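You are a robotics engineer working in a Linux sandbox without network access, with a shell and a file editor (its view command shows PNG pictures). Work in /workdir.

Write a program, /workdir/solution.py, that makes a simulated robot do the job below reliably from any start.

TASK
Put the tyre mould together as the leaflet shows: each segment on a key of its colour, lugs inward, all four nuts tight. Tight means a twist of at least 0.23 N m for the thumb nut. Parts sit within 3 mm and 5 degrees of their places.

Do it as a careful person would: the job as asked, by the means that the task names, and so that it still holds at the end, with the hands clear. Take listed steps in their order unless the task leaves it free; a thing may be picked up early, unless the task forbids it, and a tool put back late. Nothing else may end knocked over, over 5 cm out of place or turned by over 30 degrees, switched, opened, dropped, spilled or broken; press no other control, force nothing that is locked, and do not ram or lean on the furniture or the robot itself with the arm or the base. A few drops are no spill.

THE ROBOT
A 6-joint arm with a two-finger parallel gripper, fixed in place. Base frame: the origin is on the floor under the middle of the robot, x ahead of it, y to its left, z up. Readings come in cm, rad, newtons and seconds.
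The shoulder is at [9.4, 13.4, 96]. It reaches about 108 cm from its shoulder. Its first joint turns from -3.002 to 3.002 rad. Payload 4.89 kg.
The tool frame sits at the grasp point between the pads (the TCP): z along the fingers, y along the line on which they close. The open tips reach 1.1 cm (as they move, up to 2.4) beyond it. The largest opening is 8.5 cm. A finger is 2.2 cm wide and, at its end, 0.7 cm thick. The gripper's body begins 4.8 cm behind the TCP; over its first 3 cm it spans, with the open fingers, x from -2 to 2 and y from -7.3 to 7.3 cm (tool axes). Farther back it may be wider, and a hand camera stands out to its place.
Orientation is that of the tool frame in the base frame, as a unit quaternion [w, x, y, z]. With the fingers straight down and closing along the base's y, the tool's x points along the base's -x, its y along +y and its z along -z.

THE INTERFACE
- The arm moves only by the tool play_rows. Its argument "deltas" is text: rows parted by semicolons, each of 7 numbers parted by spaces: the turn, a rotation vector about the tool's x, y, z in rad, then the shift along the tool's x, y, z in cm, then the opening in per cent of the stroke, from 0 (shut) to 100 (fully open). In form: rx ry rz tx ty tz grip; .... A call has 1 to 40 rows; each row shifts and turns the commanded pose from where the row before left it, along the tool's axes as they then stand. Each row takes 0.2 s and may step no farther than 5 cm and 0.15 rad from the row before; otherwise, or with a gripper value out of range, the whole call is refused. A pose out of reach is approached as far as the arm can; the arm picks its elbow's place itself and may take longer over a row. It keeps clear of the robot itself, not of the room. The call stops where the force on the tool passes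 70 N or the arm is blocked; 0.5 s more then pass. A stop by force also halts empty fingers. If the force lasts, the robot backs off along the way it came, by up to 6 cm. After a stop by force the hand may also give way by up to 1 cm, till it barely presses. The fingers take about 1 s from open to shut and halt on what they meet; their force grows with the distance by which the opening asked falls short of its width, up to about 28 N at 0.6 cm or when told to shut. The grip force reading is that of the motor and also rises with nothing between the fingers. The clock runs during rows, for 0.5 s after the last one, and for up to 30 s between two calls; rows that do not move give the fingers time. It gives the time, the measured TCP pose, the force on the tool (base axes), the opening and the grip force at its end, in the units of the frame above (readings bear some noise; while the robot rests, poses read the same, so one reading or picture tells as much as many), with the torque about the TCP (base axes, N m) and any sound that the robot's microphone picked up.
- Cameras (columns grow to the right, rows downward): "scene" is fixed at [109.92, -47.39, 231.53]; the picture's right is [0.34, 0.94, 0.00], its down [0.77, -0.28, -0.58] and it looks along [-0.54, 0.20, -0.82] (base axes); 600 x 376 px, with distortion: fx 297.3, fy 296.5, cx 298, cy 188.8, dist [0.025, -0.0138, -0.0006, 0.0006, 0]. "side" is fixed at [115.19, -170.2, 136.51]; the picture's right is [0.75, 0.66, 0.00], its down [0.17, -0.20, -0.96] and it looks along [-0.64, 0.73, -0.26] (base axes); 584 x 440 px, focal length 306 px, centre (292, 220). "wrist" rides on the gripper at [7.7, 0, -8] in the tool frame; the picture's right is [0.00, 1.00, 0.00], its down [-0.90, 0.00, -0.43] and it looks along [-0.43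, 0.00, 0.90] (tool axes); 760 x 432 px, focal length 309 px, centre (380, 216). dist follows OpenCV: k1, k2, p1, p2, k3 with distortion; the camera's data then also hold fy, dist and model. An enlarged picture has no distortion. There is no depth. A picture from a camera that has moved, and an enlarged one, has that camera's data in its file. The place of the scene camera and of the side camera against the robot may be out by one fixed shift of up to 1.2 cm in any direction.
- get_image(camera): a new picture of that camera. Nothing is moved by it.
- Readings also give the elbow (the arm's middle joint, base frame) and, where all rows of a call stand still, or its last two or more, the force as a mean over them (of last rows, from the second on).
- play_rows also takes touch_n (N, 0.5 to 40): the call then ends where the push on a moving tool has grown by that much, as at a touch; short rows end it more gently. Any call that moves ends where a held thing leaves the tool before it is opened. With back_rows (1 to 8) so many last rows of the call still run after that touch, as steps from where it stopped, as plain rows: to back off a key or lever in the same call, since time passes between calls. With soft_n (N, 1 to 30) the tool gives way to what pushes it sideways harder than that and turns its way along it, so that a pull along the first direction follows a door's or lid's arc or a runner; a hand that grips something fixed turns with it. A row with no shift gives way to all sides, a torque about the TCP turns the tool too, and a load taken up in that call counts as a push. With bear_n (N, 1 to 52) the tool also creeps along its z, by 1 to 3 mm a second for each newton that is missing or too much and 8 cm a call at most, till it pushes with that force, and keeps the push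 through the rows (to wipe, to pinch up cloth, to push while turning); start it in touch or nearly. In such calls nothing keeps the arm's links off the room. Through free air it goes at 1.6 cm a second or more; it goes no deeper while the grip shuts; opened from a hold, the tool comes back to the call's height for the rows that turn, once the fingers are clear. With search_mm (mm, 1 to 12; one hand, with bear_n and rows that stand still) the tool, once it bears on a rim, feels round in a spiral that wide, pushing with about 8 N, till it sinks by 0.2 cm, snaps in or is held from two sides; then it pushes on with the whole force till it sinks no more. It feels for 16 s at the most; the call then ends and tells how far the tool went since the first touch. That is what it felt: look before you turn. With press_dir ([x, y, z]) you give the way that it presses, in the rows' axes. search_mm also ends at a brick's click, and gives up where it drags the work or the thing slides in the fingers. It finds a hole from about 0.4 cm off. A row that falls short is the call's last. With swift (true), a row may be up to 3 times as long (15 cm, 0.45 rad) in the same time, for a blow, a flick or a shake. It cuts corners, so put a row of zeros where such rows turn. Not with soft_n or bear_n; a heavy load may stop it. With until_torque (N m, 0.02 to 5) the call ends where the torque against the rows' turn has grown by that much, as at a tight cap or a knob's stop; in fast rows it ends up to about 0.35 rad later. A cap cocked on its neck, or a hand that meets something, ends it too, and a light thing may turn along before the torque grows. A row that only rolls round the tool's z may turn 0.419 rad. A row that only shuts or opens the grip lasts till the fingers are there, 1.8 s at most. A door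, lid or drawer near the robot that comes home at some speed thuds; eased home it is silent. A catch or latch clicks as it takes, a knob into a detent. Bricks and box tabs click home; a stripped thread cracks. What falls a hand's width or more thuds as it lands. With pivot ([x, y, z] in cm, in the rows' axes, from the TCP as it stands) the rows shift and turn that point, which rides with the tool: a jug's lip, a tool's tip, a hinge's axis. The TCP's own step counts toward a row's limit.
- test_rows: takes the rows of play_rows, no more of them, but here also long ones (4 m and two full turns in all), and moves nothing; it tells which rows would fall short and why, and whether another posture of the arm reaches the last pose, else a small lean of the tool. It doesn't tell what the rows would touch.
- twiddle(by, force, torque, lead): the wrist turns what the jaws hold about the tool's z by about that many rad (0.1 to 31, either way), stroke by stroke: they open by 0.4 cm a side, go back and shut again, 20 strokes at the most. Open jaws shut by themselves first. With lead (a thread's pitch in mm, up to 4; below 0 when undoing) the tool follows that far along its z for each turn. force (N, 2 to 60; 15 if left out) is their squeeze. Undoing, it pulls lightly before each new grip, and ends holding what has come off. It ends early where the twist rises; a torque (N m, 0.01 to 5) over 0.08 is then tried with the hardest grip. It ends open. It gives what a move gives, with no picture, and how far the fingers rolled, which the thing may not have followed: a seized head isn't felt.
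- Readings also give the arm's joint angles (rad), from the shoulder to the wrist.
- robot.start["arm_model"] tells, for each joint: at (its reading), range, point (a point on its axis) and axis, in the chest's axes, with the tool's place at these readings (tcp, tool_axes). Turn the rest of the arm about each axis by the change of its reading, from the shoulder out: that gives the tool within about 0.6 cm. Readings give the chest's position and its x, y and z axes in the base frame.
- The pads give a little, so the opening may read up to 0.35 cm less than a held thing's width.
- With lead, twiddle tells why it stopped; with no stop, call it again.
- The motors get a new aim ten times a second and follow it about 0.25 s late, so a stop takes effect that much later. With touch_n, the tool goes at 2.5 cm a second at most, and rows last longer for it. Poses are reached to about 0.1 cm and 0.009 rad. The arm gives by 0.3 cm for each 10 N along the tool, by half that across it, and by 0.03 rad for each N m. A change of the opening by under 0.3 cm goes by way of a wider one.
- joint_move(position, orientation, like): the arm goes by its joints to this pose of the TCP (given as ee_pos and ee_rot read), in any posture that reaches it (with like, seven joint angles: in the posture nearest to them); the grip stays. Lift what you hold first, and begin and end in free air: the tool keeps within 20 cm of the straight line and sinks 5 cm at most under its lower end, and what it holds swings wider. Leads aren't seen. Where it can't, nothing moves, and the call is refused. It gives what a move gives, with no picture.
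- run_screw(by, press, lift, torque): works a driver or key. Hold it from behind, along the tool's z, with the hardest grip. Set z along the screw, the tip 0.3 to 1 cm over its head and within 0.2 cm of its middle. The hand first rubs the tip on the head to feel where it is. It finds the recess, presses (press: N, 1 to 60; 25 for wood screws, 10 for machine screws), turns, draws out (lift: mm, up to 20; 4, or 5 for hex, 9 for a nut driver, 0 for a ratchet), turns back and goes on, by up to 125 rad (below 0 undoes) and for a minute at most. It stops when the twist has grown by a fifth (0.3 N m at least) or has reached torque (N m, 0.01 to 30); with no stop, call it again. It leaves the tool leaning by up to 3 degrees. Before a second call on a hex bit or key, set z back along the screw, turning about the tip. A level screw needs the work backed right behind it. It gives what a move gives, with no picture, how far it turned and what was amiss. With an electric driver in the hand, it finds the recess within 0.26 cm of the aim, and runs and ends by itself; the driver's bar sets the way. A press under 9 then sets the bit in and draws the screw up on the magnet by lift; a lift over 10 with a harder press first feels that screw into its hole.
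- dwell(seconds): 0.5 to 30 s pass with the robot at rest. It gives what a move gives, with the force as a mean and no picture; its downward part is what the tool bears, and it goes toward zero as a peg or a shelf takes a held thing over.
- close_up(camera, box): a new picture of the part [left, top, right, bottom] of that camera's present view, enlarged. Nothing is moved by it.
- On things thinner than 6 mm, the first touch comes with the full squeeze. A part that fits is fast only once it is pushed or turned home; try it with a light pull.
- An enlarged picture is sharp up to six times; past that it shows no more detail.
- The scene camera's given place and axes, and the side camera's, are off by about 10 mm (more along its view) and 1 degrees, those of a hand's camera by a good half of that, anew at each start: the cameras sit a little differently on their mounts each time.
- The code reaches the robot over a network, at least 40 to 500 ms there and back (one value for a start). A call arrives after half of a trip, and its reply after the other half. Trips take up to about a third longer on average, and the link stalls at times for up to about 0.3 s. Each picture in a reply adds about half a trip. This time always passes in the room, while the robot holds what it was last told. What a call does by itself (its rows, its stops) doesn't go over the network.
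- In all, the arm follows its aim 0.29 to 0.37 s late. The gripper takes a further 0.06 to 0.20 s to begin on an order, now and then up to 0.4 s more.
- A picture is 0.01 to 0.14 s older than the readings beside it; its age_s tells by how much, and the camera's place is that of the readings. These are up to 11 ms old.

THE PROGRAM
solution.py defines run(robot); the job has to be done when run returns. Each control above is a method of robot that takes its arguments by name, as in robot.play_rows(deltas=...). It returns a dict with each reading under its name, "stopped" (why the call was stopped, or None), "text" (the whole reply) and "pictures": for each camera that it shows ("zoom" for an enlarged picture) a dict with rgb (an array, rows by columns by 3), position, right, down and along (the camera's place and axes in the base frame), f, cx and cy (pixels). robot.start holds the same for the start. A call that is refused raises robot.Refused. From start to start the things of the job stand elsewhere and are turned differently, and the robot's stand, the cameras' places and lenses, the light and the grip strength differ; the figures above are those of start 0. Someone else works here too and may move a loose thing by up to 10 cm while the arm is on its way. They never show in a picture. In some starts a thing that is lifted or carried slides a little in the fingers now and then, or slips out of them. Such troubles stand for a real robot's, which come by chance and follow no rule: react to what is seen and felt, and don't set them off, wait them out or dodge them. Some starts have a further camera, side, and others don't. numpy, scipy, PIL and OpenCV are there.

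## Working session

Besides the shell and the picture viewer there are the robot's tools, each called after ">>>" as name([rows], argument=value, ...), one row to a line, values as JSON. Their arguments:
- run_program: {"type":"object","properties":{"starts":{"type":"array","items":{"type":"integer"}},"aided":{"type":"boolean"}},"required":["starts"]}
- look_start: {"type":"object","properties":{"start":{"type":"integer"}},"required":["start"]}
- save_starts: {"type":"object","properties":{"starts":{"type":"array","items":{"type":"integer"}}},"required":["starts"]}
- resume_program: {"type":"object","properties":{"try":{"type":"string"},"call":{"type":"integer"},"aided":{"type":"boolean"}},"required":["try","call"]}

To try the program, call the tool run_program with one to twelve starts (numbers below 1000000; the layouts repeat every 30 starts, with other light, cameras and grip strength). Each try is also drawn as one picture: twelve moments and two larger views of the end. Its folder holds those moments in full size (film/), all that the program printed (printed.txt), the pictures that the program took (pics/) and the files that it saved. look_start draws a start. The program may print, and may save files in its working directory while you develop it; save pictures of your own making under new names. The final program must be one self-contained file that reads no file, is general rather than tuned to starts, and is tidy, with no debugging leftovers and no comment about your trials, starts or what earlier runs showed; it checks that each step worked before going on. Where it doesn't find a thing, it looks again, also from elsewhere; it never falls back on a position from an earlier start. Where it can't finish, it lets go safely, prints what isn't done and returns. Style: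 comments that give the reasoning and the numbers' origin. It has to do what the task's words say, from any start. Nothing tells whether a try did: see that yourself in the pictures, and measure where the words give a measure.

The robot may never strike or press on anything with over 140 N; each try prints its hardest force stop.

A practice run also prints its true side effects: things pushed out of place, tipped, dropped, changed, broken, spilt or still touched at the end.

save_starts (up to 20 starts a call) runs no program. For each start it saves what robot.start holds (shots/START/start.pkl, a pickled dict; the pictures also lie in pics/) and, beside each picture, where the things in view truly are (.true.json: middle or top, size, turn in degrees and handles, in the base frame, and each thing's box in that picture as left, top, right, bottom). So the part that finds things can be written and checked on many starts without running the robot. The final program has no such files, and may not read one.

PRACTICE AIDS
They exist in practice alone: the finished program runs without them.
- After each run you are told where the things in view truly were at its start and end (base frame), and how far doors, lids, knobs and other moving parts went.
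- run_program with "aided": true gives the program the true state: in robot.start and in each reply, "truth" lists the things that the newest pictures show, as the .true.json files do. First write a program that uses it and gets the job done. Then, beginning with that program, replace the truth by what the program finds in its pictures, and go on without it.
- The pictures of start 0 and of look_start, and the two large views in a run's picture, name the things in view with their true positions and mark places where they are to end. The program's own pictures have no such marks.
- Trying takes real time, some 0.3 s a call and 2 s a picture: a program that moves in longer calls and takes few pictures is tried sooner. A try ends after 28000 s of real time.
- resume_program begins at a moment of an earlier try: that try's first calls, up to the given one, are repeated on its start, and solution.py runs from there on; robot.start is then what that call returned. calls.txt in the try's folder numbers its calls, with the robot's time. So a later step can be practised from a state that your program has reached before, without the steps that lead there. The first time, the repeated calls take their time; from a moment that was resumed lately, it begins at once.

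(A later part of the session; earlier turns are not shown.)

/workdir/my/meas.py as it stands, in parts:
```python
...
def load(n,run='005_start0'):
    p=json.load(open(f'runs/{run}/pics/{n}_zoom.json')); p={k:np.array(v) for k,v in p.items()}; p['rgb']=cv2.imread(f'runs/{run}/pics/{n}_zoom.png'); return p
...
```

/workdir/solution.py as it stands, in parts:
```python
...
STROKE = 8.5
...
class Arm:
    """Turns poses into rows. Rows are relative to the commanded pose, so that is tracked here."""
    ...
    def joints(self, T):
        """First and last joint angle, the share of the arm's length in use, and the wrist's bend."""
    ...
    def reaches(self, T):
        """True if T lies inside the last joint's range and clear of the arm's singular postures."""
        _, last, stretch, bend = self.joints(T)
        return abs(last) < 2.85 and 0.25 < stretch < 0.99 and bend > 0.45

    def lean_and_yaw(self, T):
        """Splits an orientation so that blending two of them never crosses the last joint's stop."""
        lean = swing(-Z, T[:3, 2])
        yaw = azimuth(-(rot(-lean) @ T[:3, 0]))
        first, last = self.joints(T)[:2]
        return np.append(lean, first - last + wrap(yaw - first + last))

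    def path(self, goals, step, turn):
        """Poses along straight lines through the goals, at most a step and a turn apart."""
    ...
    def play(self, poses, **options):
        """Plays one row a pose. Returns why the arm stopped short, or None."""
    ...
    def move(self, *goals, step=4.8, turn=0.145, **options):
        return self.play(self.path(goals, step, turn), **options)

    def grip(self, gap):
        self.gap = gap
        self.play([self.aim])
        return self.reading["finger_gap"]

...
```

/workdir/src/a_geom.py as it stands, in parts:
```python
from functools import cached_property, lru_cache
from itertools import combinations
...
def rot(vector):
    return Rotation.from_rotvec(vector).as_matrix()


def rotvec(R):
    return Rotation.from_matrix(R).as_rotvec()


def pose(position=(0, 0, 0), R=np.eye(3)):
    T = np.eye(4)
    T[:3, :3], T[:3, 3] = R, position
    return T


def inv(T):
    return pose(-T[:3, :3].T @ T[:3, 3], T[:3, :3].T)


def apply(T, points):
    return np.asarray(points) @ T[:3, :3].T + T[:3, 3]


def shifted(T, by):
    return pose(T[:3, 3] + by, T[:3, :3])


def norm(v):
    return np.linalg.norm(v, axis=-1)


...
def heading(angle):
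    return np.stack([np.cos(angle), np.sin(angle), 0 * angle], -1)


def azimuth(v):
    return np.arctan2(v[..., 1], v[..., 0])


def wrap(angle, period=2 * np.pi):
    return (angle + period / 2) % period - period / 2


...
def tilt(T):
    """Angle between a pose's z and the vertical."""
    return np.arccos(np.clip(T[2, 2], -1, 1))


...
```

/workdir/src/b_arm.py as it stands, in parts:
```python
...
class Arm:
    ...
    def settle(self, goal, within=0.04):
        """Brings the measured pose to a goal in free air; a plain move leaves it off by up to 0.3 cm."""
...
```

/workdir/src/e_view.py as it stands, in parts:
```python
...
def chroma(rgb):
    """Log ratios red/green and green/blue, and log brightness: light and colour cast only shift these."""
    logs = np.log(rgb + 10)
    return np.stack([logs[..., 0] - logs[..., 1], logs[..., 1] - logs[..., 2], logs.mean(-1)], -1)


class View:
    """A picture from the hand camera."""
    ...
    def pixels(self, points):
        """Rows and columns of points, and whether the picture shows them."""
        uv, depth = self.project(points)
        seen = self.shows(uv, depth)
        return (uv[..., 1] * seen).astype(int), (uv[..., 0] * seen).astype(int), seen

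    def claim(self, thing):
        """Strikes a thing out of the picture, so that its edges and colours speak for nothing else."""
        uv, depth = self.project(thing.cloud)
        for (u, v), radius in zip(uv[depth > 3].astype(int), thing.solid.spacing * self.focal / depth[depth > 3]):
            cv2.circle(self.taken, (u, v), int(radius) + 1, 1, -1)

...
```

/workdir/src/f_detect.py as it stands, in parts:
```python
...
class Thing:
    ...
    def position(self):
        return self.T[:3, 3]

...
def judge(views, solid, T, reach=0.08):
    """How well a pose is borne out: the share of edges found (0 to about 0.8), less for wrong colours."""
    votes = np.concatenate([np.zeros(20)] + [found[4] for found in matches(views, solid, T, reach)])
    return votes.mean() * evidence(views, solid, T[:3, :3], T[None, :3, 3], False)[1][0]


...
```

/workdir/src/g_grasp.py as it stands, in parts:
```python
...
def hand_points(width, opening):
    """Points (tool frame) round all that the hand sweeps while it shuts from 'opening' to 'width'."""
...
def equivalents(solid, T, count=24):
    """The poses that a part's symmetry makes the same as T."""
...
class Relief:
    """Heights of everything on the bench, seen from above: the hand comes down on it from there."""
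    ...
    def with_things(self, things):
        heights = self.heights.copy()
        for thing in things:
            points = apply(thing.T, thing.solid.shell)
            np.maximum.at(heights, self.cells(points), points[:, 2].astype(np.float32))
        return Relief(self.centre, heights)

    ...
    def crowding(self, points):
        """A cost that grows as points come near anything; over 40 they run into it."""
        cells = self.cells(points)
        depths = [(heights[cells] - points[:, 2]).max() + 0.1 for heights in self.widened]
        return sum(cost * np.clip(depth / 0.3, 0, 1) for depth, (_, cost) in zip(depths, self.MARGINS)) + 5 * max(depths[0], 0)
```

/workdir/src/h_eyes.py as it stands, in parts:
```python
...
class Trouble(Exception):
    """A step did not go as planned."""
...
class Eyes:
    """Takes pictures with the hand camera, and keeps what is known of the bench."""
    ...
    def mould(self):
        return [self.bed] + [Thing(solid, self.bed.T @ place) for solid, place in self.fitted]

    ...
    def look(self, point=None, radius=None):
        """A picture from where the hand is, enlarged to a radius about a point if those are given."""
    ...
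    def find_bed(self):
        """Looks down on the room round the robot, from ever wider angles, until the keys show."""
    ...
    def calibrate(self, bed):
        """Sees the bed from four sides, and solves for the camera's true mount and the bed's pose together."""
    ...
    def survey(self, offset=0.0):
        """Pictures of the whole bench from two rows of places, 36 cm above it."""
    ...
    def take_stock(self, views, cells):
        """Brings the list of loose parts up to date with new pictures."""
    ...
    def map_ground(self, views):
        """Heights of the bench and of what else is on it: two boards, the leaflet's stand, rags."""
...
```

```bash
cd /workdir; cat > src/i_job.py <<'E'


# ----------------------------------------------------------------------------------------
# The job
# ----------------------------------------------------------------------------------------
def seat(angle, radius, height):
    """A part's place in the bed's frame, whose origin is the middle of its top face."""
    return pose(radius * heading(np.array(angle)) + height * Z, rot(angle * Z))


QUARTERS = np.arange(4) * np.pi / 2
STUD_TOP, PITCH = 7.0, 1.25
# The leaflet's steps: the part, its places, and the height at which its underside meets what guides it.
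STEPS = ((LOWER, [seat(0, 0, 1.1)], 4.0),
         (COARSE, [seat(a, 7.55, 2.2) for a in QUARTERS], 0.7),
         (FINE, [seat(a + np.pi / 4, 7.55, 2.2) for a in QUARTERS], 4.4),
         (CORE, [seat(0, 0, 3.3)], 4.0),
         (RING, [seat(0, 0, 1.2)], 4.4),
         (BUSH, [seat(a + np.pi / 4, 11.4, 2.2) for a in QUARTERS], STUD_TOP),
         (UPPER, [seat(0, 0, 5.7)], STUD_TOP),
         (NUT, [seat(a + np.pi / 4, 11.4, 6.0) for a in QUARTERS], STUD_TOP))
# How far over its place the hand lets go of a part: the ring, because a finger is inside it.
LET_GO = {RING: 3.55, NUT: 2.0}
Plan = namedtuple("Plan", "cost grasp part opening goal")


class Job:
    def __init__(self, robot):
        self.robot, self.arm = robot, Arm(robot)
        self.eyes = Eyes(robot, self.arm)
        self.held = None  # the part in the hand, with its pose in the tool's frame

    # ---- planning

    def hand_cost(self, relief, tool, width, opening):
        if tool[2, 2] > -0.3 or not (self.arm.reaches(tool) and self.arm.reaches(shifted(tool, 12 * Z))):
            return np.inf
        _, last, _, _, lowest = self.arm.joints(tool)
        # The wrist's housings have a radius of 6 cm and must pass over the parts.
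        if lowest < self.eyes.bench + 13:
            return np.inf
        return relief.crowding(apply(tool, hand_points(width, opening))) + 0.15 * abs(last)

    def plan(self, thing, goals, final):
        """The grasp that leaves the hand most room, both where the part lies and at one of the goals."""
        relief, best = self.eyes.relief(without=thing), Plan(np.inf, None, None, None, None)
        for grasp in GRASPS[thing.solid]:
            if final and not grasp.final or grasp.cost > best.cost:
                continue
            picks = [(self.hand_cost(relief, T @ grasp.tool, grasp.width, min(grasp.width + spare, STROKE)) + extra,
                      T, min(grasp.width + spare, STROKE))
                     for T in equivalents(thing.solid, thing.T) for spare, extra in ((1.5, 0), (0.7, 2.5))]
            pick_cost, part, opening = min(picks, key=lambda pick: pick[0])
            if grasp.cost + pick_cost > best.cost:
                continue
            turned_to = self.arm.lean_and_yaw(part @ grasp.tool)[3]
            for goal in goals:
                tool = goal @ grasp.tool
                cost = grasp.cost + pick_cost + self.hand_cost(relief, tool, grasp.width, grasp.width + 0.6)
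                if cost < best.cost:
                    cost += 0.15 * abs(self.arm.lean_and_yaw(tool)[3] - turned_to)
                    best = min(best, Plan(cost, grasp, part, opening, goal), key=lambda plan: plan.cost)
        return best

    # ---- moving

    def travel(self, goal):
        """Up, across and down, with the tips and what they hold 1 cm over the studs' tops on the way."""
        points = np.array([(x, 0, 2.4) for x in (-1.1, 1.1)] + [CAMERA[:3, 3] + 2.6 * X])
        if self.held:
            points = np.vstack([points, self.held.cloud])
        floor = self.eyes.bed.position[2] + STUD_TOP + 1.0
        ends = [shifted(T, max(0, floor - apply(T, points)[:, 2].min()) * Z) for T in (self.arm.aim, goal)]
        poses = self.arm.path([*ends, goal], 4.8, 0.145)
        stopped = self.arm.play(poses)
        if stopped:
            raise Trouble("stopped on the way: " + stopped)

    def lower(self, goal, force):
        """Moves to a pose unless something pushes back. Returns by how much the hand fell short."""
        stopped = self.arm.move(goal, step=0.5, touch_n=force)
        short = (self.arm.pose[:3, 3] - goal[:3, 3])
        log("    lower: short", short, "force", self.arm.reading["wrist_force"], stopped)  #dbg
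        if stopped and "touch" not in stopped:
            raise Trouble(stopped)
        return norm(short) if stopped else 0.0

    def rise(self, by):
        return self.arm.move(shifted(self.arm.aim, by * Z))

    # ---- picking up

    def inspect(self, thing):
        """Measures a loose part from where the hand is. False if it is no longer there."""
        view = self.eyes.look(thing.position, 1.25 * thing.solid.radius + 1)
        T, _ = fit([view], thing.solid, thing.T, WIDE_FIT, (0.5, 0.5, 0.1, 0.05, 0.05, 0.2))
        score = judge([view], thing.solid, T, 0.04)
        log("    inspect: moved", T[:3, 3] - thing.position, "tilt %.1f score %.2f" % (np.degrees(tilt(T)), score))  #dbg
        thing.T = T
        return score > 0.15

    def pick_up(self, thing, plan):
        self.arm.gap = plan.opening
        part = inv(thing.T) @ plan.part
        self.travel(shifted(plan.part @ plan.grasp.tool, 7 * Z))
        if not self.inspect(thing):
            self.eyes.loose.remove(thing)
            raise Trouble("the %s is not where it was" % thing.solid.name)
        tool = thing.T @ part @ plan.grasp.tool
        self.arm.settle(shifted(tool, 2.5 * Z), 0.08)
        if self.lower(tool, 6) > 0.35:
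            raise Trouble("the fingers met something")
        in_hand = inv(self.arm.pose) @ thing.T @ part
        gap = self.arm.grip(0)
        log("    grip: gap %.2f for %.2f" % (gap, plan.grasp.width), "force", self.arm.reading["wrist_force"], "in hand", in_hand[:3, 3])  #dbg
        if not -0.7 < gap - plan.grasp.width < 0.3:
            raise Trouble("the fingers did not close on the %s" % thing.solid.name)
        self.eyes.loose.remove(thing)
        # Shutting the fingers has drawn the part to the middle between them, and square to the pads.
        ideal = inv(plan.grasp.tool)
        self.held = Thing(thing.solid, shifted(ideal, (in_hand[:3, 3] - ideal[:3, 3]) * [1, 0, 1]))
        stopped = self.arm.move(shifted(self.arm.aim, 2 * Z), step=0.7)
        log("    lifted: gap", self.arm.reading["finger_gap"], "force", self.arm.reading["wrist_force"], self.arm.reading["ft_torque"], stopped)  #dbg

    def check_hold(self):
        """Measures how the part sits in the fingers; it may have slid."""
        solid, tool = self.held.solid, self.arm.pose
        expected = tool @ self.held.T
        view = self.eyes.look(expected[:3, 3], 1.1 * solid.radius + 0.6)
        slack = (0.3, 0.3, 0.3, 0.1, 0.1, 0.1) if solid.radius > 3 else (0.2, 0.03, 0.15, 0.02, 0.05, 0.02)
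        T, _ = fit([view], solid, expected, WIDE_FIT, slack, tool[:3, :3])
        score = judge([view], solid, T, 0.04)
        change = inv(tool) @ T @ inv(self.held.T)  #dbg
        log("    hold: moved", (inv(tool) @ T)[:3, 3] - self.held.position, "turned", np.degrees(rotvec(change[:3, :3])), "score %.2f" % score, "gap", self.arm.reading["finger_gap"])  #dbg
        self.held.T = inv(tool) @ T

    def check_bed(self):
        view = self.eyes.look()
        for thing in self.eyes.mould[1:] + ([Thing(self.held.solid, self.arm.pose @ self.held.T)] if self.held else []):
            view.claim(thing)
        T, score = fit([view], BED, self.eyes.bed.T, WIDE_FIT[2:], FLAT)
        log("    bed: moved", T[:3, 3] - self.eyes.bed.position, "turned %.2f score %.2f" % (np.degrees(wrap(azimuth(T[:3, 0]) - azimuth(self.eyes.bed.T[:3, 0]))), score))  #dbg
        self.eyes.bed.T = T

    def let_go(self):
        self.arm.grip(self.arm.reading["finger_gap"] + 0.8)
        self.held = None

    # ---- fitting

    def insert(self, place, entry):
        """Takes the held part down onto its pin, key or stud. 'place' is where to let go, in the bed's frame."""
        solid = self.held.solid
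        underside = place[2, 3] - solid.middle[2]

        def tool(lift, outward=0.0):
            return self.eyes.bed.T @ place @ pose((outward, 0, lift)) @ inv(self.held.T)

        # A segment comes down 0.35 cm too far out, where its wedge leaves 0.15 cm to each neighbour.
        outward = 0.35 if solid in (COARSE, FINE) else 0.0
        self.travel(tool(STUD_TOP + 1 - underside, outward))
        self.check_bed()
        self.check_hold()
        self.arm.settle(tool(entry + 0.5 - underside, outward))
        short = self.lower(tool(-0.2, outward), 6)
        if short > 0.45:
            raise Trouble("the %s did not go home" % solid.name)
        if outward:
            self.arm.move(shifted(self.arm.aim, 0.15 * Z))
            self.lower(shifted(self.arm.aim, tool(0, -0.1)[:3, 3] - tool(0, outward)[:3, 3]), 6)

    def check_place(self, solid, place):
        goal = self.eyes.bed.T @ place
        view = self.eyes.look(goal[:3, 3], 1.2 * solid.radius + 1)
        T, score = fit([view], solid, goal, WIDE_FIT, (0.3, 0.3, 0.3, 0.05, 0.05, 0.05))
        error = inv(goal) @ T
        log("    placed: off", error[:3, 3], "turned", np.degrees(rotvec(error[:3, :3])), "score %.2f" % score)  #dbg

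    def tighten(self):
        for _ in range(6):
            reply = self.arm.reading = self.robot.twiddle(by=31, force=15, torque=0.3, lead=PITCH)
            self.arm.aim = self.arm.pose
            log("    twiddle:", reply["text"], "tip", self.arm.pose[2, 3] - self.eyes.bed.position[2])  #dbg
            if reply["stopped"]:
                break
        self.arm.gap = 3.4
        self.held = None

    def install(self, solid, places, entry):
        bed = self.eyes.bed.T
        raised = [shifted(place, LET_GO.get(solid, 0) * Z) for place in places]
        goals = [T for place in raised for T in (equivalents(solid, bed @ place)[::2 if solid in (BUSH, CORE) else 1])]
        if solid is UPPER:
            goals = [bed @ raised[0] @ pose(R=rot(a * Z)) for a in QUARTERS]
        things = [thing for thing in self.eyes.loose if thing.solid is solid]
        if not things:
            raise Trouble("no %s was found" % solid.name)
        plan, thing = min(((self.plan(thing, goals, True), thing) for thing in things), key=lambda pair: pair[0].cost)
        log("  plan: cost %.1f opening %.1f" % (plan.cost, plan.opening or 0), thing.position, "t", self.arm.reading["t"])  #dbg
        if plan.cost > 40:
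            raise Trouble("no grasp for the %s" % solid.name)
        place = inv(bed) @ plan.goal
        self.pick_up(thing, plan)
        self.insert(place, entry)
        if solid is NUT:
            self.tighten()
        else:
            self.let_go()
        self.rise(7)
        place = shifted(place, -LET_GO.get(solid, 0) * Z)
        self.check_place(solid, place)
        self.eyes.fitted.append((solid, place))

    def open_places(self, solid, places):
        return [place for place in places if not any(
            other is solid and norm(place[:3, 3] - taken[:3, 3]) < 1 for other, taken in self.eyes.fitted)]

    def begin(self):
        self.eyes.calibrate(self.eyes.find_bed())
        views = self.eyes.survey()
        self.eyes.take_stock(views, self.eyes.cells)
        self.eyes.map_ground(views)

    def run(self):
        if self.eyes.bed is None:
            self.begin()
        for solid, places, entry in STEPS:
            for _ in self.open_places(solid, places):
                checkpoint(self)  #dbg
                log(solid.name)  #dbg
                try:
                    self.install(solid, self.open_places(solid, places), entry)
                except Trouble as trouble:
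                    log("  TROUBLE", trouble)
                    self.let_go()
                    self.rise(8)
E
cat > src/t_dev.py <<'E'


import pickle, time, base64, zlib, sys, traceback
np.set_printoptions(suppress=True, linewidth=200, precision=2)
SOLIDS = {s.name: s for s in (BED, *COUNTS)}
CALLS = [0]
def log(*a):
    print("#%d" % CALLS[0], *[np.array(x) if isinstance(x, (list, tuple)) else x for x in a], flush=True)
class Counting:
    def __init__(self, r): self.r = r; self.start = r.start; self.Refused = r.Refused
    def __getattr__(self, name):
        def call(**k):
            CALLS[0] += 1
            out = getattr(self.r, name)(**k)
            if "sound" in out and out["sound"]: log("    SOUND", out["sound"])
            return out
        return call
def checkpoint(job):
    e = job.eyes
    pickle.dump(dict(calls=CALLS[0], mount=e.mount, grey=e.grey, bed=e.bed.T, frame=e.frame, free=np.packbits(e.free), centre=e.ground.centre,
                     heights=zlib.compress(e.ground.heights.tobytes()), aim=job.arm.aim, gap=job.arm.gap, base=job.arm.base,
                     reading={k: v for k, v in job.arm.reading.items() if k not in ("pictures", "truth")},
                     loose=[(t.solid.name, t.T, t.score) for t in e.loose], fitted=[(s.name, T) for s, T in e.fitted]),
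                open("state%d.pkl" % CALLS[0], "wb"))
def restore(robot, s):
    robot.start = dict(robot.start, **s["reading"]); robot.start["arm_model"] = {"point": [np.zeros(3)]}; robot.start["chest position"] = s["base"]
    job = Job(robot); e = job.eyes; CALLS[0] = s["calls"]
    e.mount, e.grey, e.bed, e.frame = s["mount"], s["grey"], Thing(BED, s["bed"]), s["frame"]
    across, along = np.mgrid[-36:39:CELL, -69:72:CELL]
    e.cells = apply(e.frame, np.dstack([across, along, 0 * along]))
    e.free = np.unpackbits(s["free"])[:across.size].reshape(across.shape) > 0
    e.ground = Relief(s["centre"], np.frombuffer(zlib.decompress(s["heights"]), np.float32).reshape(Relief.SIZE, -1).copy())
    e.loose = [Thing(SOLIDS[n], T, sc) for n, T, sc in s["loose"]]; e.fitted = [(SOLIDS[n], T) for n, T in s["fitted"]]
    job.arm.aim, job.arm.gap = s["aim"], s["gap"]
    return job
def run(robot):
    t0 = time.time(); robot = Counting(robot)
    job = restore(robot, pickle.loads(base64.b64decode(STATE))) if STATE else Job(robot)
    try:
        exec(SCRIPT, globals(), dict(job=job, robot=robot)) if SCRIPT else job.run()
    except Exception:
        print(traceback.format_exc())
    log("real %.0f cpu %.0f robot %.0f" % (time.time() - t0, time.process_time(), job.arm.reading["t"]))
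E
cat > my/build.py <<'E'
# usage: build.py final | dev [state.pkl] [script.py]
import sys,glob,base64,re
src=''.join(open(f).read() for f in sorted(glob.glob('/workdir/src/[a-s]_*.py')))
if sys.argv[1]=='final':
    src=''.join(l for l in src.splitlines(True) if not l.rstrip().endswith('#dbg'))+open('/workdir/src/z_run.py').read()
else:
    st=[a for a in sys.argv[2:] if a.endswith('.pkl')]; sc=[a for a in sys.argv[2:] if a.endswith('.py')]
    src+=open('/workdir/src/t_dev.py').read()+'STATE=%r\nSCRIPT=%r\n'%(base64.b64encode(open(st[0],'rb').read()) if st else None,open(sc[0]).read() if sc else None)
open('/workdir/solution.py','w').write(src); compile(src,'solution.py','exec')
E
sed -i 's/^from functools import/from collections import namedtuple\nfrom functools import/' src/a_geom.py
echo 'log=print' >> my/dev.py
cat > my/t9.py <<'E'
exec(open('/workdir/my/dev.py').read())
import cProfile,pstats
CAL=pickle.load(open('my/cal.pkl','rb'))
class Fake:
    start={'ee_pos':[50,2,111],'ee_rot':[0,0,1,0],'chest position':[0,0,96],'arm_model':pickle.load(open('shots/0/start.pkl','rb'))['arm_model']}
def offline(s):
    M,B=CAL[s]; d=pickle.load(open(f'runs/009_start{s}/data.pkl','rb'))
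    v=View(d['cal'][1],8.5,M,0); vv,uu,_=v.pixels(apply(B,4*heading(np.arange(40.)))); grey=np.median(chroma(v.rgb[vv,uu]),0)
    V=[View(p,8.5,M,grey) for p in d['survey']]
    job=Job(Fake); e=job.eyes; e.bed=Thing(BED,B); e.frame=pose(B[:3,3]-1.8*Z,rot(np.pi/4*Z))
    across, along = np.mgrid[-36:39:CELL, -69:72:CELL]
    e.cells = apply(e.frame, np.dstack([across, along, 0 * along]))
    return job,V
if __name__=='__main__':
    job,V=offline(0); e=job.eyes
    pr=cProfile.Profile(); pr.enable(); e.take_stock(V,e.cells); e.map_ground(V); pr.disable(); pstats.Stats(pr).sort_stats('cumtime').print_stats(14)
    h=e.relief().heights-e.bench; cv2.imwrite('my/a.png',cv2.applyColorMap(np.clip(np.sqrt(h.clip(0))*80,0,255).astype(np.uint8),cv2.COLORMAP_JET))
    for solid,places,entry in STEPS:
        for _ in places:
            t0=time.time(); bed=e.bed.T
            raised = [shifted(place, LET_GO.get(solid, 0) * Z) for place in job.open_places(solid,places)]
            goals = [T for place in raised for T in (equivalents(solid, bed @ place)[::2 if solid in (BUSH, CORE) else 1])]
            plan, thing = min(((job.plan(thing, goals, True), thing) for thing in e.loose if thing.solid is solid), key=lambda pair: pair[0].cost)
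            print(solid.name,'%.1f own %.1f open %.1f  %.1fs'%(plan.cost,plan.grasp.cost,plan.opening,time.time()-t0))
            e.loose.remove(thing); e.fitted.append((solid,shifted(inv(bed)@plan.goal,-LET_GO.get(solid,0)*Z)))
E
python3 my/t9.py 2>&1 | cut -c1-150
```

```text
found closing ring [88.279 18.661 76.098] tilt 0 score 0.52
found upper plate [40.928 74.889 76.584] tilt 4 score 0.47
found lower plate [88.334 18.686 76.047] tilt 1 score 0.45
found bead core [49.737 63.113 75.953] tilt 0 score 0.45
found coarse segment [21.5   50.315 76.719] tilt 10 score 0.45
found coarse segment [18.012 70.417 76.193] tilt 1 score 0.44
found coarse segment [41.204 51.216 77.058] tilt 2 score 0.43
found fine segment [68.361 12.646 77.097] tilt 1 score 0.43
found coarse segment [29.982 43.155 76.921] tilt 12 score 0.42
found fine segment [82.67   5.138 77.034] tilt 1 score 0.41
found fine segment [96.335  6.167 76.319] tilt 1 score 0.39
found fine segment [81.299 -6.259 76.737] tilt 9 score 0.38
found bush [57.96  67.19  76.273] tilt 1 score 0.55
found bush [28.383 64.684 77.091] tilt 0 score 0.52
found bush [32.188 65.821 77.091] tilt 0 score 0.51
found bush [58.349 59.052 77.102] tilt 1 score 0.46
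found thumb nut [78.542 40.904 75.188] tilt 13 score 0.38
found thumb nut [74.898 48.284 75.118] tilt 11 score 0.36
found thumb nut [50.758 24.117 75.018] tilt 11 score 0.34
found thumb nut [72.573 29.788 75.972] tilt 14 score 0.32
         6671430 function calls (6669532 primitive calls) in 53.598 seconds

   Ordered by: cumulative time
   List reduced from 316 to 14 due to restriction <14>

   ncalls  tottime  percall  cumtime  percall filename:lineno(function)
        1    0.010    0.010   53.400   53.400 /workdir/src/h_eyes.py:153(take_stock)
        8    0.493    0.062   53.072    6.634 /workdir/src/f_detect.py:106(detect)
    10085   13.938    0.001   42.017    0.004 /workdir/src/f_detect.py:45(evidence)
    84771    0.973    0.000   20.693    0.000 /workdir/src/e_view.py:69(pixels)
   145049    8.167    0.000   13.970    0.000 /workdir/src/e_view.py:59(project)
    49356    1.788    0.000    9.576    0.000 /workdir/src/e_view.py:81(colours_at)
      192    0.161    0.001    6.795    0.035 /workdir/src/e_view.py:157(fit)
     8292    0.052    0.000    6.247    0.001 /workdir/src/e_view.py:149(matches)
   160857    5.930    0.000    5.950    0.000 /workdir/src/a_geom.py:37(apply)
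    84771    5.355    0.000    5.938    0.000 /workdir/src/e_view.py:64(shows)
    30554    0.999    0.000    5.537    0.000 /workdir/src/c_solid.py:133(outline)
   437112    3.644    0.000    3.644    0.000 {method 'reduce' of 'numpy.ufunc' objects}
     6558    1.205    0.000    3.321    0.001 /workdir/src/c_solid.py:128(hides)
   199743    0.094    0.000    3.042    0.000 {method 'sum' of 'numpy.ndarray' objects}


lower plate 0.4 own 0.0 open 6.3  0.1s
coarse segment 0.1 own 0.0 open 4.3  0.2s
coarse segment 0.3 own 0.0 open 4.3  0.2s
coarse segment 0.4 own 0.0 open 4.3  0.1s
coarse segment 0.4 own 0.0 open 4.3  0.1s
fine segment 3.5 own 2.0 open 4.3  0.6s
fine segment 3.6 own 2.0 open 4.3  0.3s
fine segment 5.2 own 2.5 open 4.3  0.2s
fine segment 5.7 own 4.0 open 4.3  0.1s
bead core 0.6 own 0.0 open 6.9  0.1s
closing ring 0.1 own 0.0 open 2.7  0.1s
bush 1.4 own 0.0 open 3.3  0.6s
bush 1.4 own 0.0 open 3.3  0.4s
bush 1.7 own 0.0 open 3.3  0.4s
bush 1.5 own 0.0 open 3.3  0.1s
upper plate 0.5 own 0.0 open 5.5  0.1s
thumb nut 0.0 own 0.0 open 4.0  0.5s
thumb nut 0.1 own 0.0 open 4.0  0.4s
thumb nut 0.2 own 0.0 open 4.0  0.2s
thumb nut 1.1 own 0.0 open 4.0  0.1s
```

View /workdir/my/a.png

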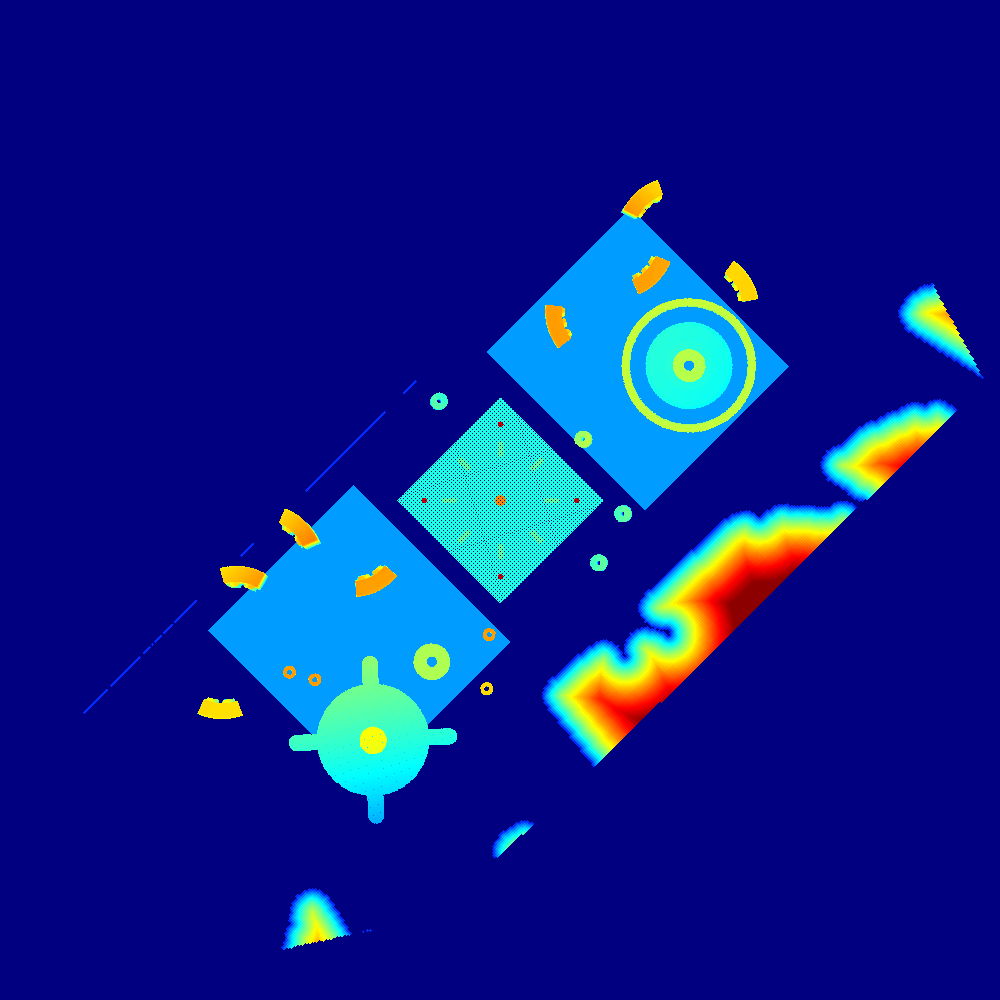

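```bash
cd /workdir; python3 - <<'E'
s=open('src/g_grasp.py').read()
s=s.replace("        return Relief(self.centre, heights)","        return Relief(self.centre, cv2.morphologyEx(heights, cv2.MORPH_CLOSE, np.ones((3, 3))))")
open('src/g_grasp.py','w').write(s)
E
python3 my/build.py dev
```

```text
(no output)
```

>>> run_program(starts=[0,1])

```text
start 0: the program ran to its end; ended at 507 s after 393 calls; force stops 1, the hardest at 72 N; side effects: none; picture: runs/010_start0/film.png
truly, at the start (base frame, cm): keyed bed middle [60.1, 38.9, 78.4], turned -45.0 degrees; lower sidewall plate middle [88.4, 18.7, 75.9], turned -45.0 degrees; bead core middle [49.9, 63.1, 75.9], turned 132.0 degrees; closing ring middle [88.4, 18.7, 76.0], turned -45.0 degrees; upper sidewall plate middle [41.0, 74.9, 76.6], turned 42.0 degrees; coarse tread segment middle [18.2, 70.1, 76.2], turned 3.0 degrees; fine tread segment middle [68.8, 12.5, 77.0], turned 74.0 degrees; coarse tread segment middle [41.2, 51.0, 77.0], turned -27.0 degrees; fine tread segment middle [82.6, 4.9, 77.0], turned -45.0 degrees; coarse tread segment middle [21.6, 50.7, 76.7], turned -174.0 degrees; fine tread segment middle [81.6, -6.0, 76.7], turned 139.0 degrees; coarse tread segment middle [29.8, 43.4, 76.8], turned -136.0 degrees; fine tread segment middle [96.2, 6.3, 76.2], turned -123.0 degrees; distance bush middle [58.5, 59.0, 77.0], turned -98.0 degrees; distance bush middle [58.1, 67.2, 76.2], turned 114.0 degrees; distance bush middle [28.5, 64.7, 77.0], turned -7.0 degrees
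truly, at the end (base frame, cm): keyed bed middle [60.1, 38.9, 78.4], turned -45.0 degrees; lower sidewall plate middle [60.1, 38.9, 76.9], turned -37.0 degrees; bead core middle [60.1, 38.9, 79.1], turned 62.0 degrees; closing ring middle [88.0, 20.1, 76.0], turned -46.0 degrees; upper sidewall plate middle [59.8, 39.0, 83.0], turned 34.0 degrees; coarse tread segment middle [54.3, 44.7, 78.0], turned 41.0 degrees; fine tread segment middle [52.1, 38.9, 78.0], turned 93.0 degrees; coarse tread segment middle [55.3, 40.6, 79.3], turned 1.0 degrees; fine tread segment middle [60.1, 46.4, 78.0], turned 0.0 degrees; coarse tread segment middle [54.7, 33.6, 78.0], turned 135.0 degrees; fine tread segment middle [60.1, 31.7, 78.0], turned -180.0 degrees; coarse tread segment middle [65.1, 33.8, 78.0], turned -135.0 degrees; fine tread segment middle [64.0, 24.3, 77.4], turned 133.0 degrees; distance bush middle [48.7, 38.9, 82.4], turned 99.0 degrees; distance bush middle [47.1, 56.2, 77.0], turned -15.0 degrees; thumb nut middle [49.4, 55.6, 76.2], turned 156.0 degrees
as the tool got
#346 thumb nut
#346   plan: cost 0.2 opening 4.0 [72.65 29.72 76.12] t 437.6
#348     inspect: moved [-0.1   0.11  0.02] tilt 11.7 score 0.29
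#352     lower: short [0.06 0.15 0.04] force [-0.5 -0.3 -0.5] None
#353     grip: gap 2.85 for 2.50 force [-0.1 -0.5  0.2] in hand [ 0.   -0.16  2.31]
#353   TROUBLE the fingers did not close on the thumb nut
#355 thumb nut
#355   plan: cost 0.1 opening 4.0 [72.55 29.83 76.14] t 448.5
#357     inspect: moved [0.03 0.16 0.04] tilt 10.2 score 0.31
#360     lower: short [-0.07  0.18  0.06] force [ 0.3  0.4 -0.1] None
#361     grip: gap 2.74 for 2.50 force [0.1 0.3 0.3] in hand [-0.08 -0.17  2.36]
#362     lifted: gap 2.74 force [ 0.4 -0.9 -1.3] [-0.02 -0.01  0.  ] None
#364     bed: moved [ 0.01 -0.01 -0.  ] turned 0.06 score 0.19
#365     hold: moved [ 0.12  0.01 -0.04] turned [ 0.52  3.35 -0.04] score 0.31 gap 2.74
#371     lower: short [-0.11 -0.01  0.06] force [-2.2 -2.3  0.6] None
#372     twiddle: t: 485.6
ee_pos: [59.71, 27.51, 86.0]
ee_rot: [0.026, -0.339, 0.94, -0.006]
wrist_force: [-0.3, -0.7, 0.1]
mean force: [0.11, 0.05, 1.23]
ft_torque: [-0.01, 0.02, -0.01]
finger_gap: 0.0
gripper_force: 16.6
joint angles: [0.253, 0.424, 0.0, 1.841, 2.321, 1.578, -0.44]
elbow: [23.04, 4.7, 134.62]
chest position: [-0.02, -0.01, 96.02]
chest axes: [[1.0, 0.0, 0.0], [0.0, 1.0, 0.0], [0.0, 0.0, 1.0]]
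stops so far: 1, the hardest at 72 N
fingers rolled: 2.443
strokes: 2
stopped: the grip shut on nothing tip 10.14407111822878
#374     placed: off [-0.    0.07  0.15] turned [-0.85 -0.84  0.01] score 0.16
#374 thumb nut
#374   plan: cost 0.9 opening 4.0 [78.68 40.9  75.1 ] t 486.6
#376     inspect: moved [-0.03  0.09  0.03] tilt 13.7 score 0.25
#380     lower: short [ 0.01 -0.28  0.28] force [ 0.2 -0.1  0. ] None
#381     grip: gap 2.74 for 2.50 force [-0.4  0.   0.3] in hand [-0.16  0.21  2.59]
#382     lifted: gap 2.74 force [ 0.4 -1.4 -1.3] [-0.04 -0.02  0.01] None
#384     bed: moved [-0.07 -0.15  0.03] turned 0.31 score 0.29
#385     hold: moved [ 0.06 -0.    0.04] turned [-0.29  1.76  0.  ] score 0.21 gap 2.74
#391     lower: short [ 0.04 -0.15  0.26] force [0.2 0.5 0.3] stopped in row 2: the force on the tool changed by as much as was asked; the commanded pose now lies on the row's line, as far along as the tool got
#391   TROUBLE stopped in row 2: the force on the tool changed by as much as was asked; the commanded pose now lies on the row's line, as far along as the tool got
#393 real 643 cpu 72 robot 507

start 1: the program ran to its end; ended at 621 s after 353 calls; force stops 2, the hardest at 75 N; side effects: none; picture: runs/010_start1/film.png
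truly, at the start (base frame, cm): keyed bed middle [54.3, 31.2, 78.4], turned -45.0 degrees; lower sidewall plate middle [81.3, 11.6, 75.9], turned -45.0 degrees; bead core middle [21.1, 38.1, 75.7], turned 116.0 degrees; closing ring middle [81.3, 11.6, 76.0], turned -45.0 degrees; upper sidewall plate middle [32.7, 61.0, 76.7], turned -45.0 degrees; coarse tread segment middle [16.8, 49.2, 77.0], turned 92.0 degrees; fine tread segment middle [59.1, 4.9, 77.0], turned 97.0 degrees; coarse tread segment middle [15.3, 72.1, 76.2], turned 177.0 degrees; fine tread segment middle [75.5, -2.2, 77.0], turned -45.0 degrees; coarse tread segment middle [7.7, 63.7, 76.2], turned -56.0 degrees; fine tread segment middle [63.5, -2.2, 77.0], turned -125.0 degrees; coarse tread segment middle [25.1, 46.6, 77.0], turned 19.0 degrees; fine tread segment middle [72.7, -9.0, 77.0], turned 143.0 degrees; distance bush middle [47.2, 63.6, 76.2], turned -15.0 degrees; distance bush middle [28.6, 42.2, 77.0], turned -52.0 degrees; distance bush middle [38.8, 26.8, 76.2], turned -7.0 degrees
truly, at the end (base frame, cm): keyed bed middle [54.3, 31.2, 78.4], turned -46.0 degrees; lower sidewall plate middle [54.4, 31.2, 76.9], turned -29.0 degrees; bead core middle [54.3, 31.2, 79.1], turned 120.0 degrees; closing ring middle [80.7, 12.4, 76.0], turned -43.0 degrees; upper sidewall plate middle [44.2, 40.4, 80.1], turned -11.0 degrees; coarse tread segment middle [49.0, 36.7, 78.0], turned 44.0 degrees; fine tread segment middle [56.0, 13.0, 76.5], turned 136.0 degrees; coarse tread segment middle [60.6, 24.9, 78.0], turned -130.0 degrees; fine tread segment middle [54.4, 38.4, 78.0], turned -2.0 degrees; coarse tread segment middle [58.8, 28.8, 78.1], turned -136.0 degrees; fine tread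 segment middle [63.0, 15.4, 76.4], turned -34.0 degrees; coarse tread segment middle [52.5, 35.1, 78.8], turned 23.0 degrees; fine tread segment middle [54.2, 23.7, 78.0], turned -180.0 degrees; distance bush middle [64.4, 52.3, 74.8], turned -44.0 degrees; distance bush middle [54.4, 42.6, 82.4], turned -63.0 degrees; distance bush middle [54.5, 42.6, 78.0], turned 8.0 degrees
.1] [-0.02 -0.01  0.01] None
#311     bed: moved [-0.03  0.1  -0.02] turned -0.83 score 0.39
#312     hold: moved [0.15 0.   0.04] turned [-0.37  0.55  0.01] score 0.26 gap 2.78
#318     lower: short [ 0.04 -0.01  0.38] force [-0.7 -0.1 -0.9] stopped in row 2: the force on the tool changed by as much as was asked; the commanded pose now lies on the row's line, as far along as the tool got
#318   TROUBLE stopped in row 2: the force on the tool changed by as much as was asked; the commanded pose now lies on the row's line, as far along as the tool got
#320 thumb nut
#320   plan: cost 0.0 opening 4.0 [54.76  9.77 75.93] t 551.9
#322     inspect: moved [-0.15 -0.27  0.03] tilt 10.4 score 0.26
#328     lower: short [0.03 0.04 1.65] force [-0.5  0.3  0.6] stopped in row 4: the force on the tool changed by as much as was asked; the commanded pose now lies on the row's line, as far along as the tool got
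#328   TROUBLE stopped in row 4: the force on the tool changed by as much as was asked; the commanded pose now lies on the row's line, as far along as the tool got
#330 thumb nut
#330   plan: cost 0.0 opening 4.0 [54.61  9.5  75.96] t 566.7
#332     inspect: moved [-0.31 -0.23 -0.  ] tilt 10.0 score 0.14
#332   TROUBLE the thumb nut is not where it was
#334 thumb nut
#334   plan: cost 0.1 opening 4.0 [47.76 12.34 75.15] t 573.1
#336     inspect: moved [ 0.   -0.02  0.05] tilt 9.8 score 0.20
#339     lower: short [ 0.02 -0.11  0.06] force [ 0.   0.  -0.6] None
#340     grip: gap 2.80 for 2.50 force [0.  0.4 1.4] in hand [0.06 0.09 2.36]
#341     lifted: gap 2.78 force [-0.2 -0.4 -0.4] [-0.01  0.02 -0.01] None
#343     bed: moved [ 0.1  -0.02 -0.  ] turned 0.14 score 0.33
#344     hold: moved [ 0.16 -0.02 -0.13] turned [-0.57 -3.23 -0.02] score 0.30 gap 2.78
#350     lower: short [-0.02  0.06 -0.05] force [-0.4  0.1 -1.4] None
#351     twiddle: t: 618.1
ee_pos: [54.7, 19.79, 86.0]
ee_rot: [-0.03, -0.332, 0.943, 0.011]
wrist_force: [-0.3, 0.3, 0.1]
mean force: [0.24, -0.15, 0.78]
ft_torque: [-0.03, -0.01, -0.02]
finger_gap: 0.0
gripper_force: 24.9
joint angles: [0.124, 0.305, 0.0, 1.983, 2.225, 1.562, -0.553]
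elbow: [18.47, 2.26, 136.26]
chest position: [0.0, -0.0, 95.98]
chest axes: [[1.0, 0.0, 0.0], [0.0, 1.0, 0.0], [0.0, 0.0, 1.0]]
stops so far: 2, the hardest at 75 N
fingers rolled: 2.443
strokes: 2
stopped: the grip shut on nothing tip 10.185089023584425
#353     placed: off [-0.06  0.11  0.27] turned [ 0.96  1.26 -0.03] score 0.17
#353 real 774 cpu 78 robot 620
```

```bash
cd /workdir; sed 's/: the force on the tool changed.*//' runs/010_start0/printed.txt | grep -v found | head -150 | cut -c1-170
```

```text
#26 lower plate
#26   plan: cost 0.4 opening 6.3 [88.4  18.63 76.07] t 22.8
#28     inspect: moved [-0.02  0.11 -0.11] tilt 2.7 score 0.40
#34     lower: short [-0.09 -0.08 -0.11] force [0.4 0.2 0.6] None
#35     grip: gap 4.77 for 4.80 force [-0.1  0.8  2.6] in hand [-0.1   0.08  1.91]
#36     lifted: gap 4.77 force [ 0.   0.2 -2.5] [-0.01 -0.02  0.  ] None
#38     bed: moved [-0.    0.01 -0.01] turned 0.03 score 0.59
#39     hold: moved [-0.1   0.04  0.05] turned [-3.03 -1.89  0.66] score 0.30 gap 4.77
#45     lower: short [0.15 0.02 1.33] force [ 0.   0.9 -3. ] stopped in row 9
#45   TROUBLE stopped in row 9
#47 coarse segment
#47   plan: cost 0.1 opening 4.3 [30.03 43.18 76.96] t 77.7
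#49     inspect: moved [ 0.04  0.1  -0.06] tilt 12.4 score 0.60
#54     lower: short [0.1  0.04 0.04] force [ 0.5  0.6 -0.9] None
#55     grip: gap 2.93 for 2.80 force [ 1.1 -0.6 -0.1] in hand [ 0.1  -0.11  2.79]
#56     lifted: gap 2.93 force [-0.1  0.2 -1.8] [-0.03  0.02  0.06] None
#58     bed: moved [-0.02  0.04 -0.03] turned -0.05 score 0.60
#59     hold: moved [ 0.11  0.   -0.04] turned [0.9  0.92 1.11] score 0.58 gap 2.93
#65     lower: short [-0.   -0.    0.26] force [ 0.7 -0.6  2.2] None
#67     lower: short [-0.01  0.02  0.1 ] force [ 0.9 -1.7  0.1] None
#70     placed: off [-0.05 -0.01  0.03] turned [-0.53  0.09 -0.08] score 0.65
#70 coarse segment
#70   plan: cost 0.3 opening 4.3 [18.17 70.48 76.26] t 102.3
#72     inspect: moved [-0.02  0.03 -0.03] tilt 0.7 score 0.58
#78     lower: short [-0.03 -0.04 -0.01] force [ 0.2 -0.3 -0.4] None
#79     grip: gap 2.90 for 2.80 force [ 0.1  0.  -0.3] in hand [-0.05  0.18  2.76]
#80     lifted: gap 2.9 force [ 0.3  0.  -1.1] [0.02 0.   0.03] None
#82     bed: moved [ 0.04 -0.08  0.03] turned 0.03 score 0.57
#83     hold: moved [-0.01  0.19 -0.05] turned [ 0.44 -0.81  0.64] score 0.58 gap 2.9
#89     lower: short [0.   0.04 0.21] force [ 0.2  0.  -0.1] stopped in row 3
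#89   TROUBLE stopped in row 3
#91 coarse segment
#91   plan: cost 0.4 opening 4.3 [41.22 51.22 77.17] t 127.2
#93     inspect: moved [ 0.04  0.11 -0.08] tilt 1.0 score 0.61
#96     lower: short [-0.12  0.08 -0.04] force [ 1.   0.3 -0.2] None
#97     grip: gap 2.94 for 2.80 force [0.4 0.2 0.5] in hand [-0.14  0.11  2.72]
#98     lifted: gap 2.94 force [-0.8  0.4 -1.6] [ 0.03  0.01 -0.04] None
#100     bed: moved [ 0.01 -0.02  0.01] turned -0.01 score 0.56
#101     hold: moved [-0.09  0.15  0.01] turned [0.13 0.02 1.45] score 0.55 gap 2.94
#107     lower: short [0.02 0.13 1.97] force [ 0.1 -0.5  0.6] stopped in row 2
#107   TROUBLE stopped in row 2
#109 coarse segment
#109   plan: cost 0.4 opening 4.3 [21.58 50.38 76.8 ] t 148.1
#111     inspect: moved [ 0.02  0.01 -0.06] tilt 10.8 score 0.59
#114     lower: short [0.05 0.02 0.09] force [-0.4 -0.5  0.7] None
#115     grip: gap 2.93 for 2.80 force [ 0.5  0.  -0.1] in hand [ 0.06 -0.19  2.85]
#116     lifted: gap 2.93 force [ 0.3  0.7 -0.8] [0.01 0.01 0.01] None
#118     bed: moved [-0.01  0.07 -0.03] turned 0.01 score 0.50
#119     hold: moved [ 0.   -0.11 -0.07] turned [0.68 0.28 0.25] score 0.62 gap 2.93
#125     lower: short [ 0.02 -0.01  0.27] force [-0.5 -0.4 -2.3] stopped in row 3
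#125   TROUBLE stopped in row 3
#127 fine segment
#127   plan: cost 3.5 opening 4.3 [81.28 -6.3  76.95] t 168.6
#129     inspect: moved [ 0.03  0.1  -0.1 ] tilt 9.3 score 0.56
#134     lower: short [-0.05  0.03 -0.18] force [ 0.4 -0.1  0.2] None
#135     grip: gap 2.92 for 2.80 force [-0.1 -0.6  0. ] in hand [ 1.16 -0.05  2.93]
#136     lifted: gap 2.92 force [ 0.  -0.5 -1.9] [-0.03 -0.03  0.02] None
#138     bed: moved [-0.    0.01 -0.01] turned 0.06 score 0.48
#139     hold: moved [-0.12  0.12  0.04] turned [-3.33 -1.9  -1.2 ] score 0.37 gap 2.92
#145     lower: short [0.05 0.06 0.26] force [ 0.1  0.3 -1.7] stopped in row 11
#145   TROUBLE stopped in row 11
#147 fine segment
#147   plan: cost 3.6 opening 4.3 [82.63  5.09 77.18] t 194.4
#149     inspect: moved [ 0.06  0.12 -0.04] tilt 0.7 score 0.55
#155     lower: short [0.06 0.16 0.17] force [-0.5  0.1  0.5] None
#156     grip: gap 2.92 for 2.80 force [-0.7  0.8 -0.8] in hand [-1.2  -0.11  3.29]
#157     lifted: gap 2.92 force [ 0.4  0.4 -1.7] [0.01 0.01 0.04] None
#159     bed: moved [-0.03 -0.02  0.03] turned -0.09 score 0.41
#160     hold: moved [-0.09  0.11 -0.1 ] turned [-0.47 -0.55  1.14] score 0.57 gap 2.92
#166     lower: short [0.02 0.07 0.66] force [-0.4  0.  -1.4] stopped in row 11
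#166   TROUBLE stopped in row 11
#168 fine segment
#168   plan: cost 3.6 opening 4.3 [68.43 12.6  77.2 ] t 219.6
#170     inspect: moved [-0.04  0.07 -0.14] tilt 0.6 score 0.61
#174     lower: short [ 0.14  0.11 -0.01] force [-0.6 -0.2 -0.2] None
#175     grip: gap 2.87 for 2.80 force [0.4 0.5 0.3] in hand [1.35 0.12 3.13]
#176     lifted: gap 2.87 force [ 0.2 -0.3 -0.5] [ 0.05 -0.04 -0.02] None
#178     bed: moved [0.05 0.01 0.02] turned -0.05 score 0.52
#179     hold: moved [-0.09  0.08 -0.02] turned [ 1.31 -0.1   0.2 ] score 0.36 gap 2.87
#185     lower: short [-0.11  0.03  0.15] force [-0.3  0.3  1.6] stopped in row 11
#185   TROUBLE stopped in row 11
#187 fine segment
#187   plan: cost 3.7 opening 4.3 [96.34  6.03 76.42] t 243.3
#189     inspect: moved [ 0.01  0.09 -0.06] tilt 0.3 score 0.57
#192     lower: short [ 0.02 -0.05  0.16] force [ 0.3  0.8 -0.2] None
#193     grip: gap 2.87 for 2.80 force [-1.1 -0.3  0.3] in hand [-1.18  0.    3.28]
#194     lifted: gap 2.87 force [ 0.9 -0.3 -1.7] [-0.03  0.04  0.04] None
#196     bed: moved [ 0.   -0.02 -0.03] turned -0.18 score 0.32
#197     hold: moved [ 0.11 -0.08  0.14] turned [2.49 3.07 0.38] score 0.54 gap 2.87
#203     lower: short [-0.01  0.05  4.61] force [ 0.2 -0.3  1.7] stopped in row 4
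#203   TROUBLE stopped in row 4
#205 bead core
#205   plan: cost 0.3 opening 6.9 [49.86 63.14 75.97] t 265.3
#207     inspect: moved [-0.05  0.06  0.  ] tilt 0.2 score 0.58
#210     lower: short [-0.21 -0.13  0.1 ] force [-0.2 -0.5 -0.7] None
#211     grip: gap 5.39 for 5.40 force [ 0.4 -0.1  0.2] in hand [-0.19 -0.17  1.61]
#212     lifted: gap 5.39 force [ 0.2  0.4 -3.1] [0.04 0.02 0.01] None
#214     bed: moved [-0.02  0.01  0.02] turned 0.37 score 0.34
#215     hold: moved [0.11 0.08 0.02] turned [0.36 0.04 0.02] score 0.47 gap 5.39
#221     lower: short [ 0.07 -0.07  1.77] force [-0.5  1.4 -2.9] stopped in row 4
#221   TROUBLE stopped in row 4
#223 closing ring
#223   plan: cost 0.1 opening 2.7 [88.34 18.61 76.13] t 287.5
#225     inspect: moved [-0.05  0.12  0.02] tilt 0.2 score 0.60
#229     lower: short [-0.1  -0.14 -0.07] force [-0.2  0.   0.4] None
#230     grip: gap 1.23 for 1.20 force [ 0.4 -1.1  0.2] in hand [-0.09 -9.3   2.19]
#231     lifted: gap 1.32 force [ 0.1 -0.6 -3.4] [0.27 0.03 0.03] None
#232   TROUBLE stopped on the way: stopped in row 8: the held thing left the tool; the commanded pose is now the measured one
#234 bush
#234   plan: cost 1.3 opening 3.3 [58.47 58.99 77.17] t 302.0
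#236     inspect: moved [-0.04  0.11 -0.08] tilt 0.2 score 0.57
#241     lower: short [-0.3  -0.04  0.11] force [ 0.4 -0.5 -0.7] None
#242     grip: gap 1.77 for 1.80 force [ 0.4 -0.5  0.1] in hand [-0.27 -0.1   3.03]
#243     lifted: gap 1.77 force [-0.3 -0.4  0.2] [ 0.    0.02 -0.01] None
#245     bed: moved [ 0.07 -0.03  0.01] turned -0.28 score 0.44
#246     hold: moved [-0.07  0.07 -0.1 ] turned [ 0.63  1.07 -0.02] score 0.45 gap 1.77
#252     lower: short [0.1  0.05 4.41] force [-3.5  1.  -2.9] stopped in row 9
#252   TROUBLE stopped in row 9
#254 bush
#254   plan: cost 1.3 opening 3.3 [58.09 67.29 76.2 ] t 325.2
#256     inspect: moved [-0.01  0.02 -0.02] tilt 0.0 score 0.59
#262     lower: short [-0.01  0.09 -0.03] force [-0.5 -0.5 -0.2] None
#263     grip: gap 1.72 for 1.80 force [ 0.2 -1.1  0.6] in hand [ 0.04 -0.07  2.89]
#264     lifted: gap 1.72 force [-0.1 -0.3 -0.6] [-0.01 -0.01  0.01] None
#266     bed: moved [-0.04 -0.01 -0.02] turned 0.04 score 0.42
#267     hold: moved [-0.01  0.08 -0.06] turned [ 0.64  0.47 -0.  ] score 0.45 gap 1.72
#273     lower: short [0.05 0.03 4.56] force [-0.3 -0.9  1.2] stopped in row 8
#273   TROUBLE stopped in row 8
#275 bush
#275   plan: cost 1.4 opening 3.3 [32.33 65.84 77.18] t 348.6
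#277     inspect: moved [-0.01  0.04 -0.13] tilt 0.1 score 0.57
#283     lower: short [ 0.06 -0.03 -0.  ] force [ 0.2  0.  -0.6] None
#284     grip: gap 1.72 for 1.80 force [ 0.2 -0.1  0.6] in hand [0.04 0.05 2.92]
#285     lifted: gap 1.72 force [-1.  -0.3 -0.1] [ 0.   -0.01 -0.01] None
#287     bed: moved [ 0.    0.1  -0.02] turned 0.11 score 0.28
#288     hold: moved [0.   0.07 0.  ] turned [0.07 2.38 0.  ] score 0.47 gap 1.72
#294     lower: short [0.05 0.01 0.17] force [ 2.2 -1.2  2.7] None
#297     placed: off [ 0.03  0.06 -0.18] turned [-0.36 -0.09 -0.06] score 0.68
#297 bush
#297   plan: cost 1.4 opening 3.3 [28.49 64.73 77.15] t 374.6
#299     inspect: moved [-0.03  0.06 -0.12] tilt 0.2 score 0.55
#302     lower: short [ 0.12 -0.22 -0.14] force [ 0.1  0.  -1.9] None
#303     grip: gap 1.69 for 1.80 force [ 0.3 -0.2 -0.2] in hand [-0.16  0.2   2.78]
#304     lifted: gap 1.69 force [-0.4 -0.7 -0.1] [ 0.    0.01 -0.02] None
#305   TROUBLE stopped on the way: stopped in row 11: the held thing left the tool; the commanded pose is now the measured one
#307 upper plate
#307   plan: cost 0.5 opening 5.5 [41.01 74.88 76.61] t 390.6
#309     inspect: moved [-0.02  0.04  0.06] tilt 3.9 score 0.51
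#314     lower: short [-0.11 -0.06  0.01] force [-0.1 -0.3 -0.1] None
#315     grip: gap 3.98 for 4.00 force [ 0.2 -0.9  0.5] in hand [-0.02  0.13  1.79]
```

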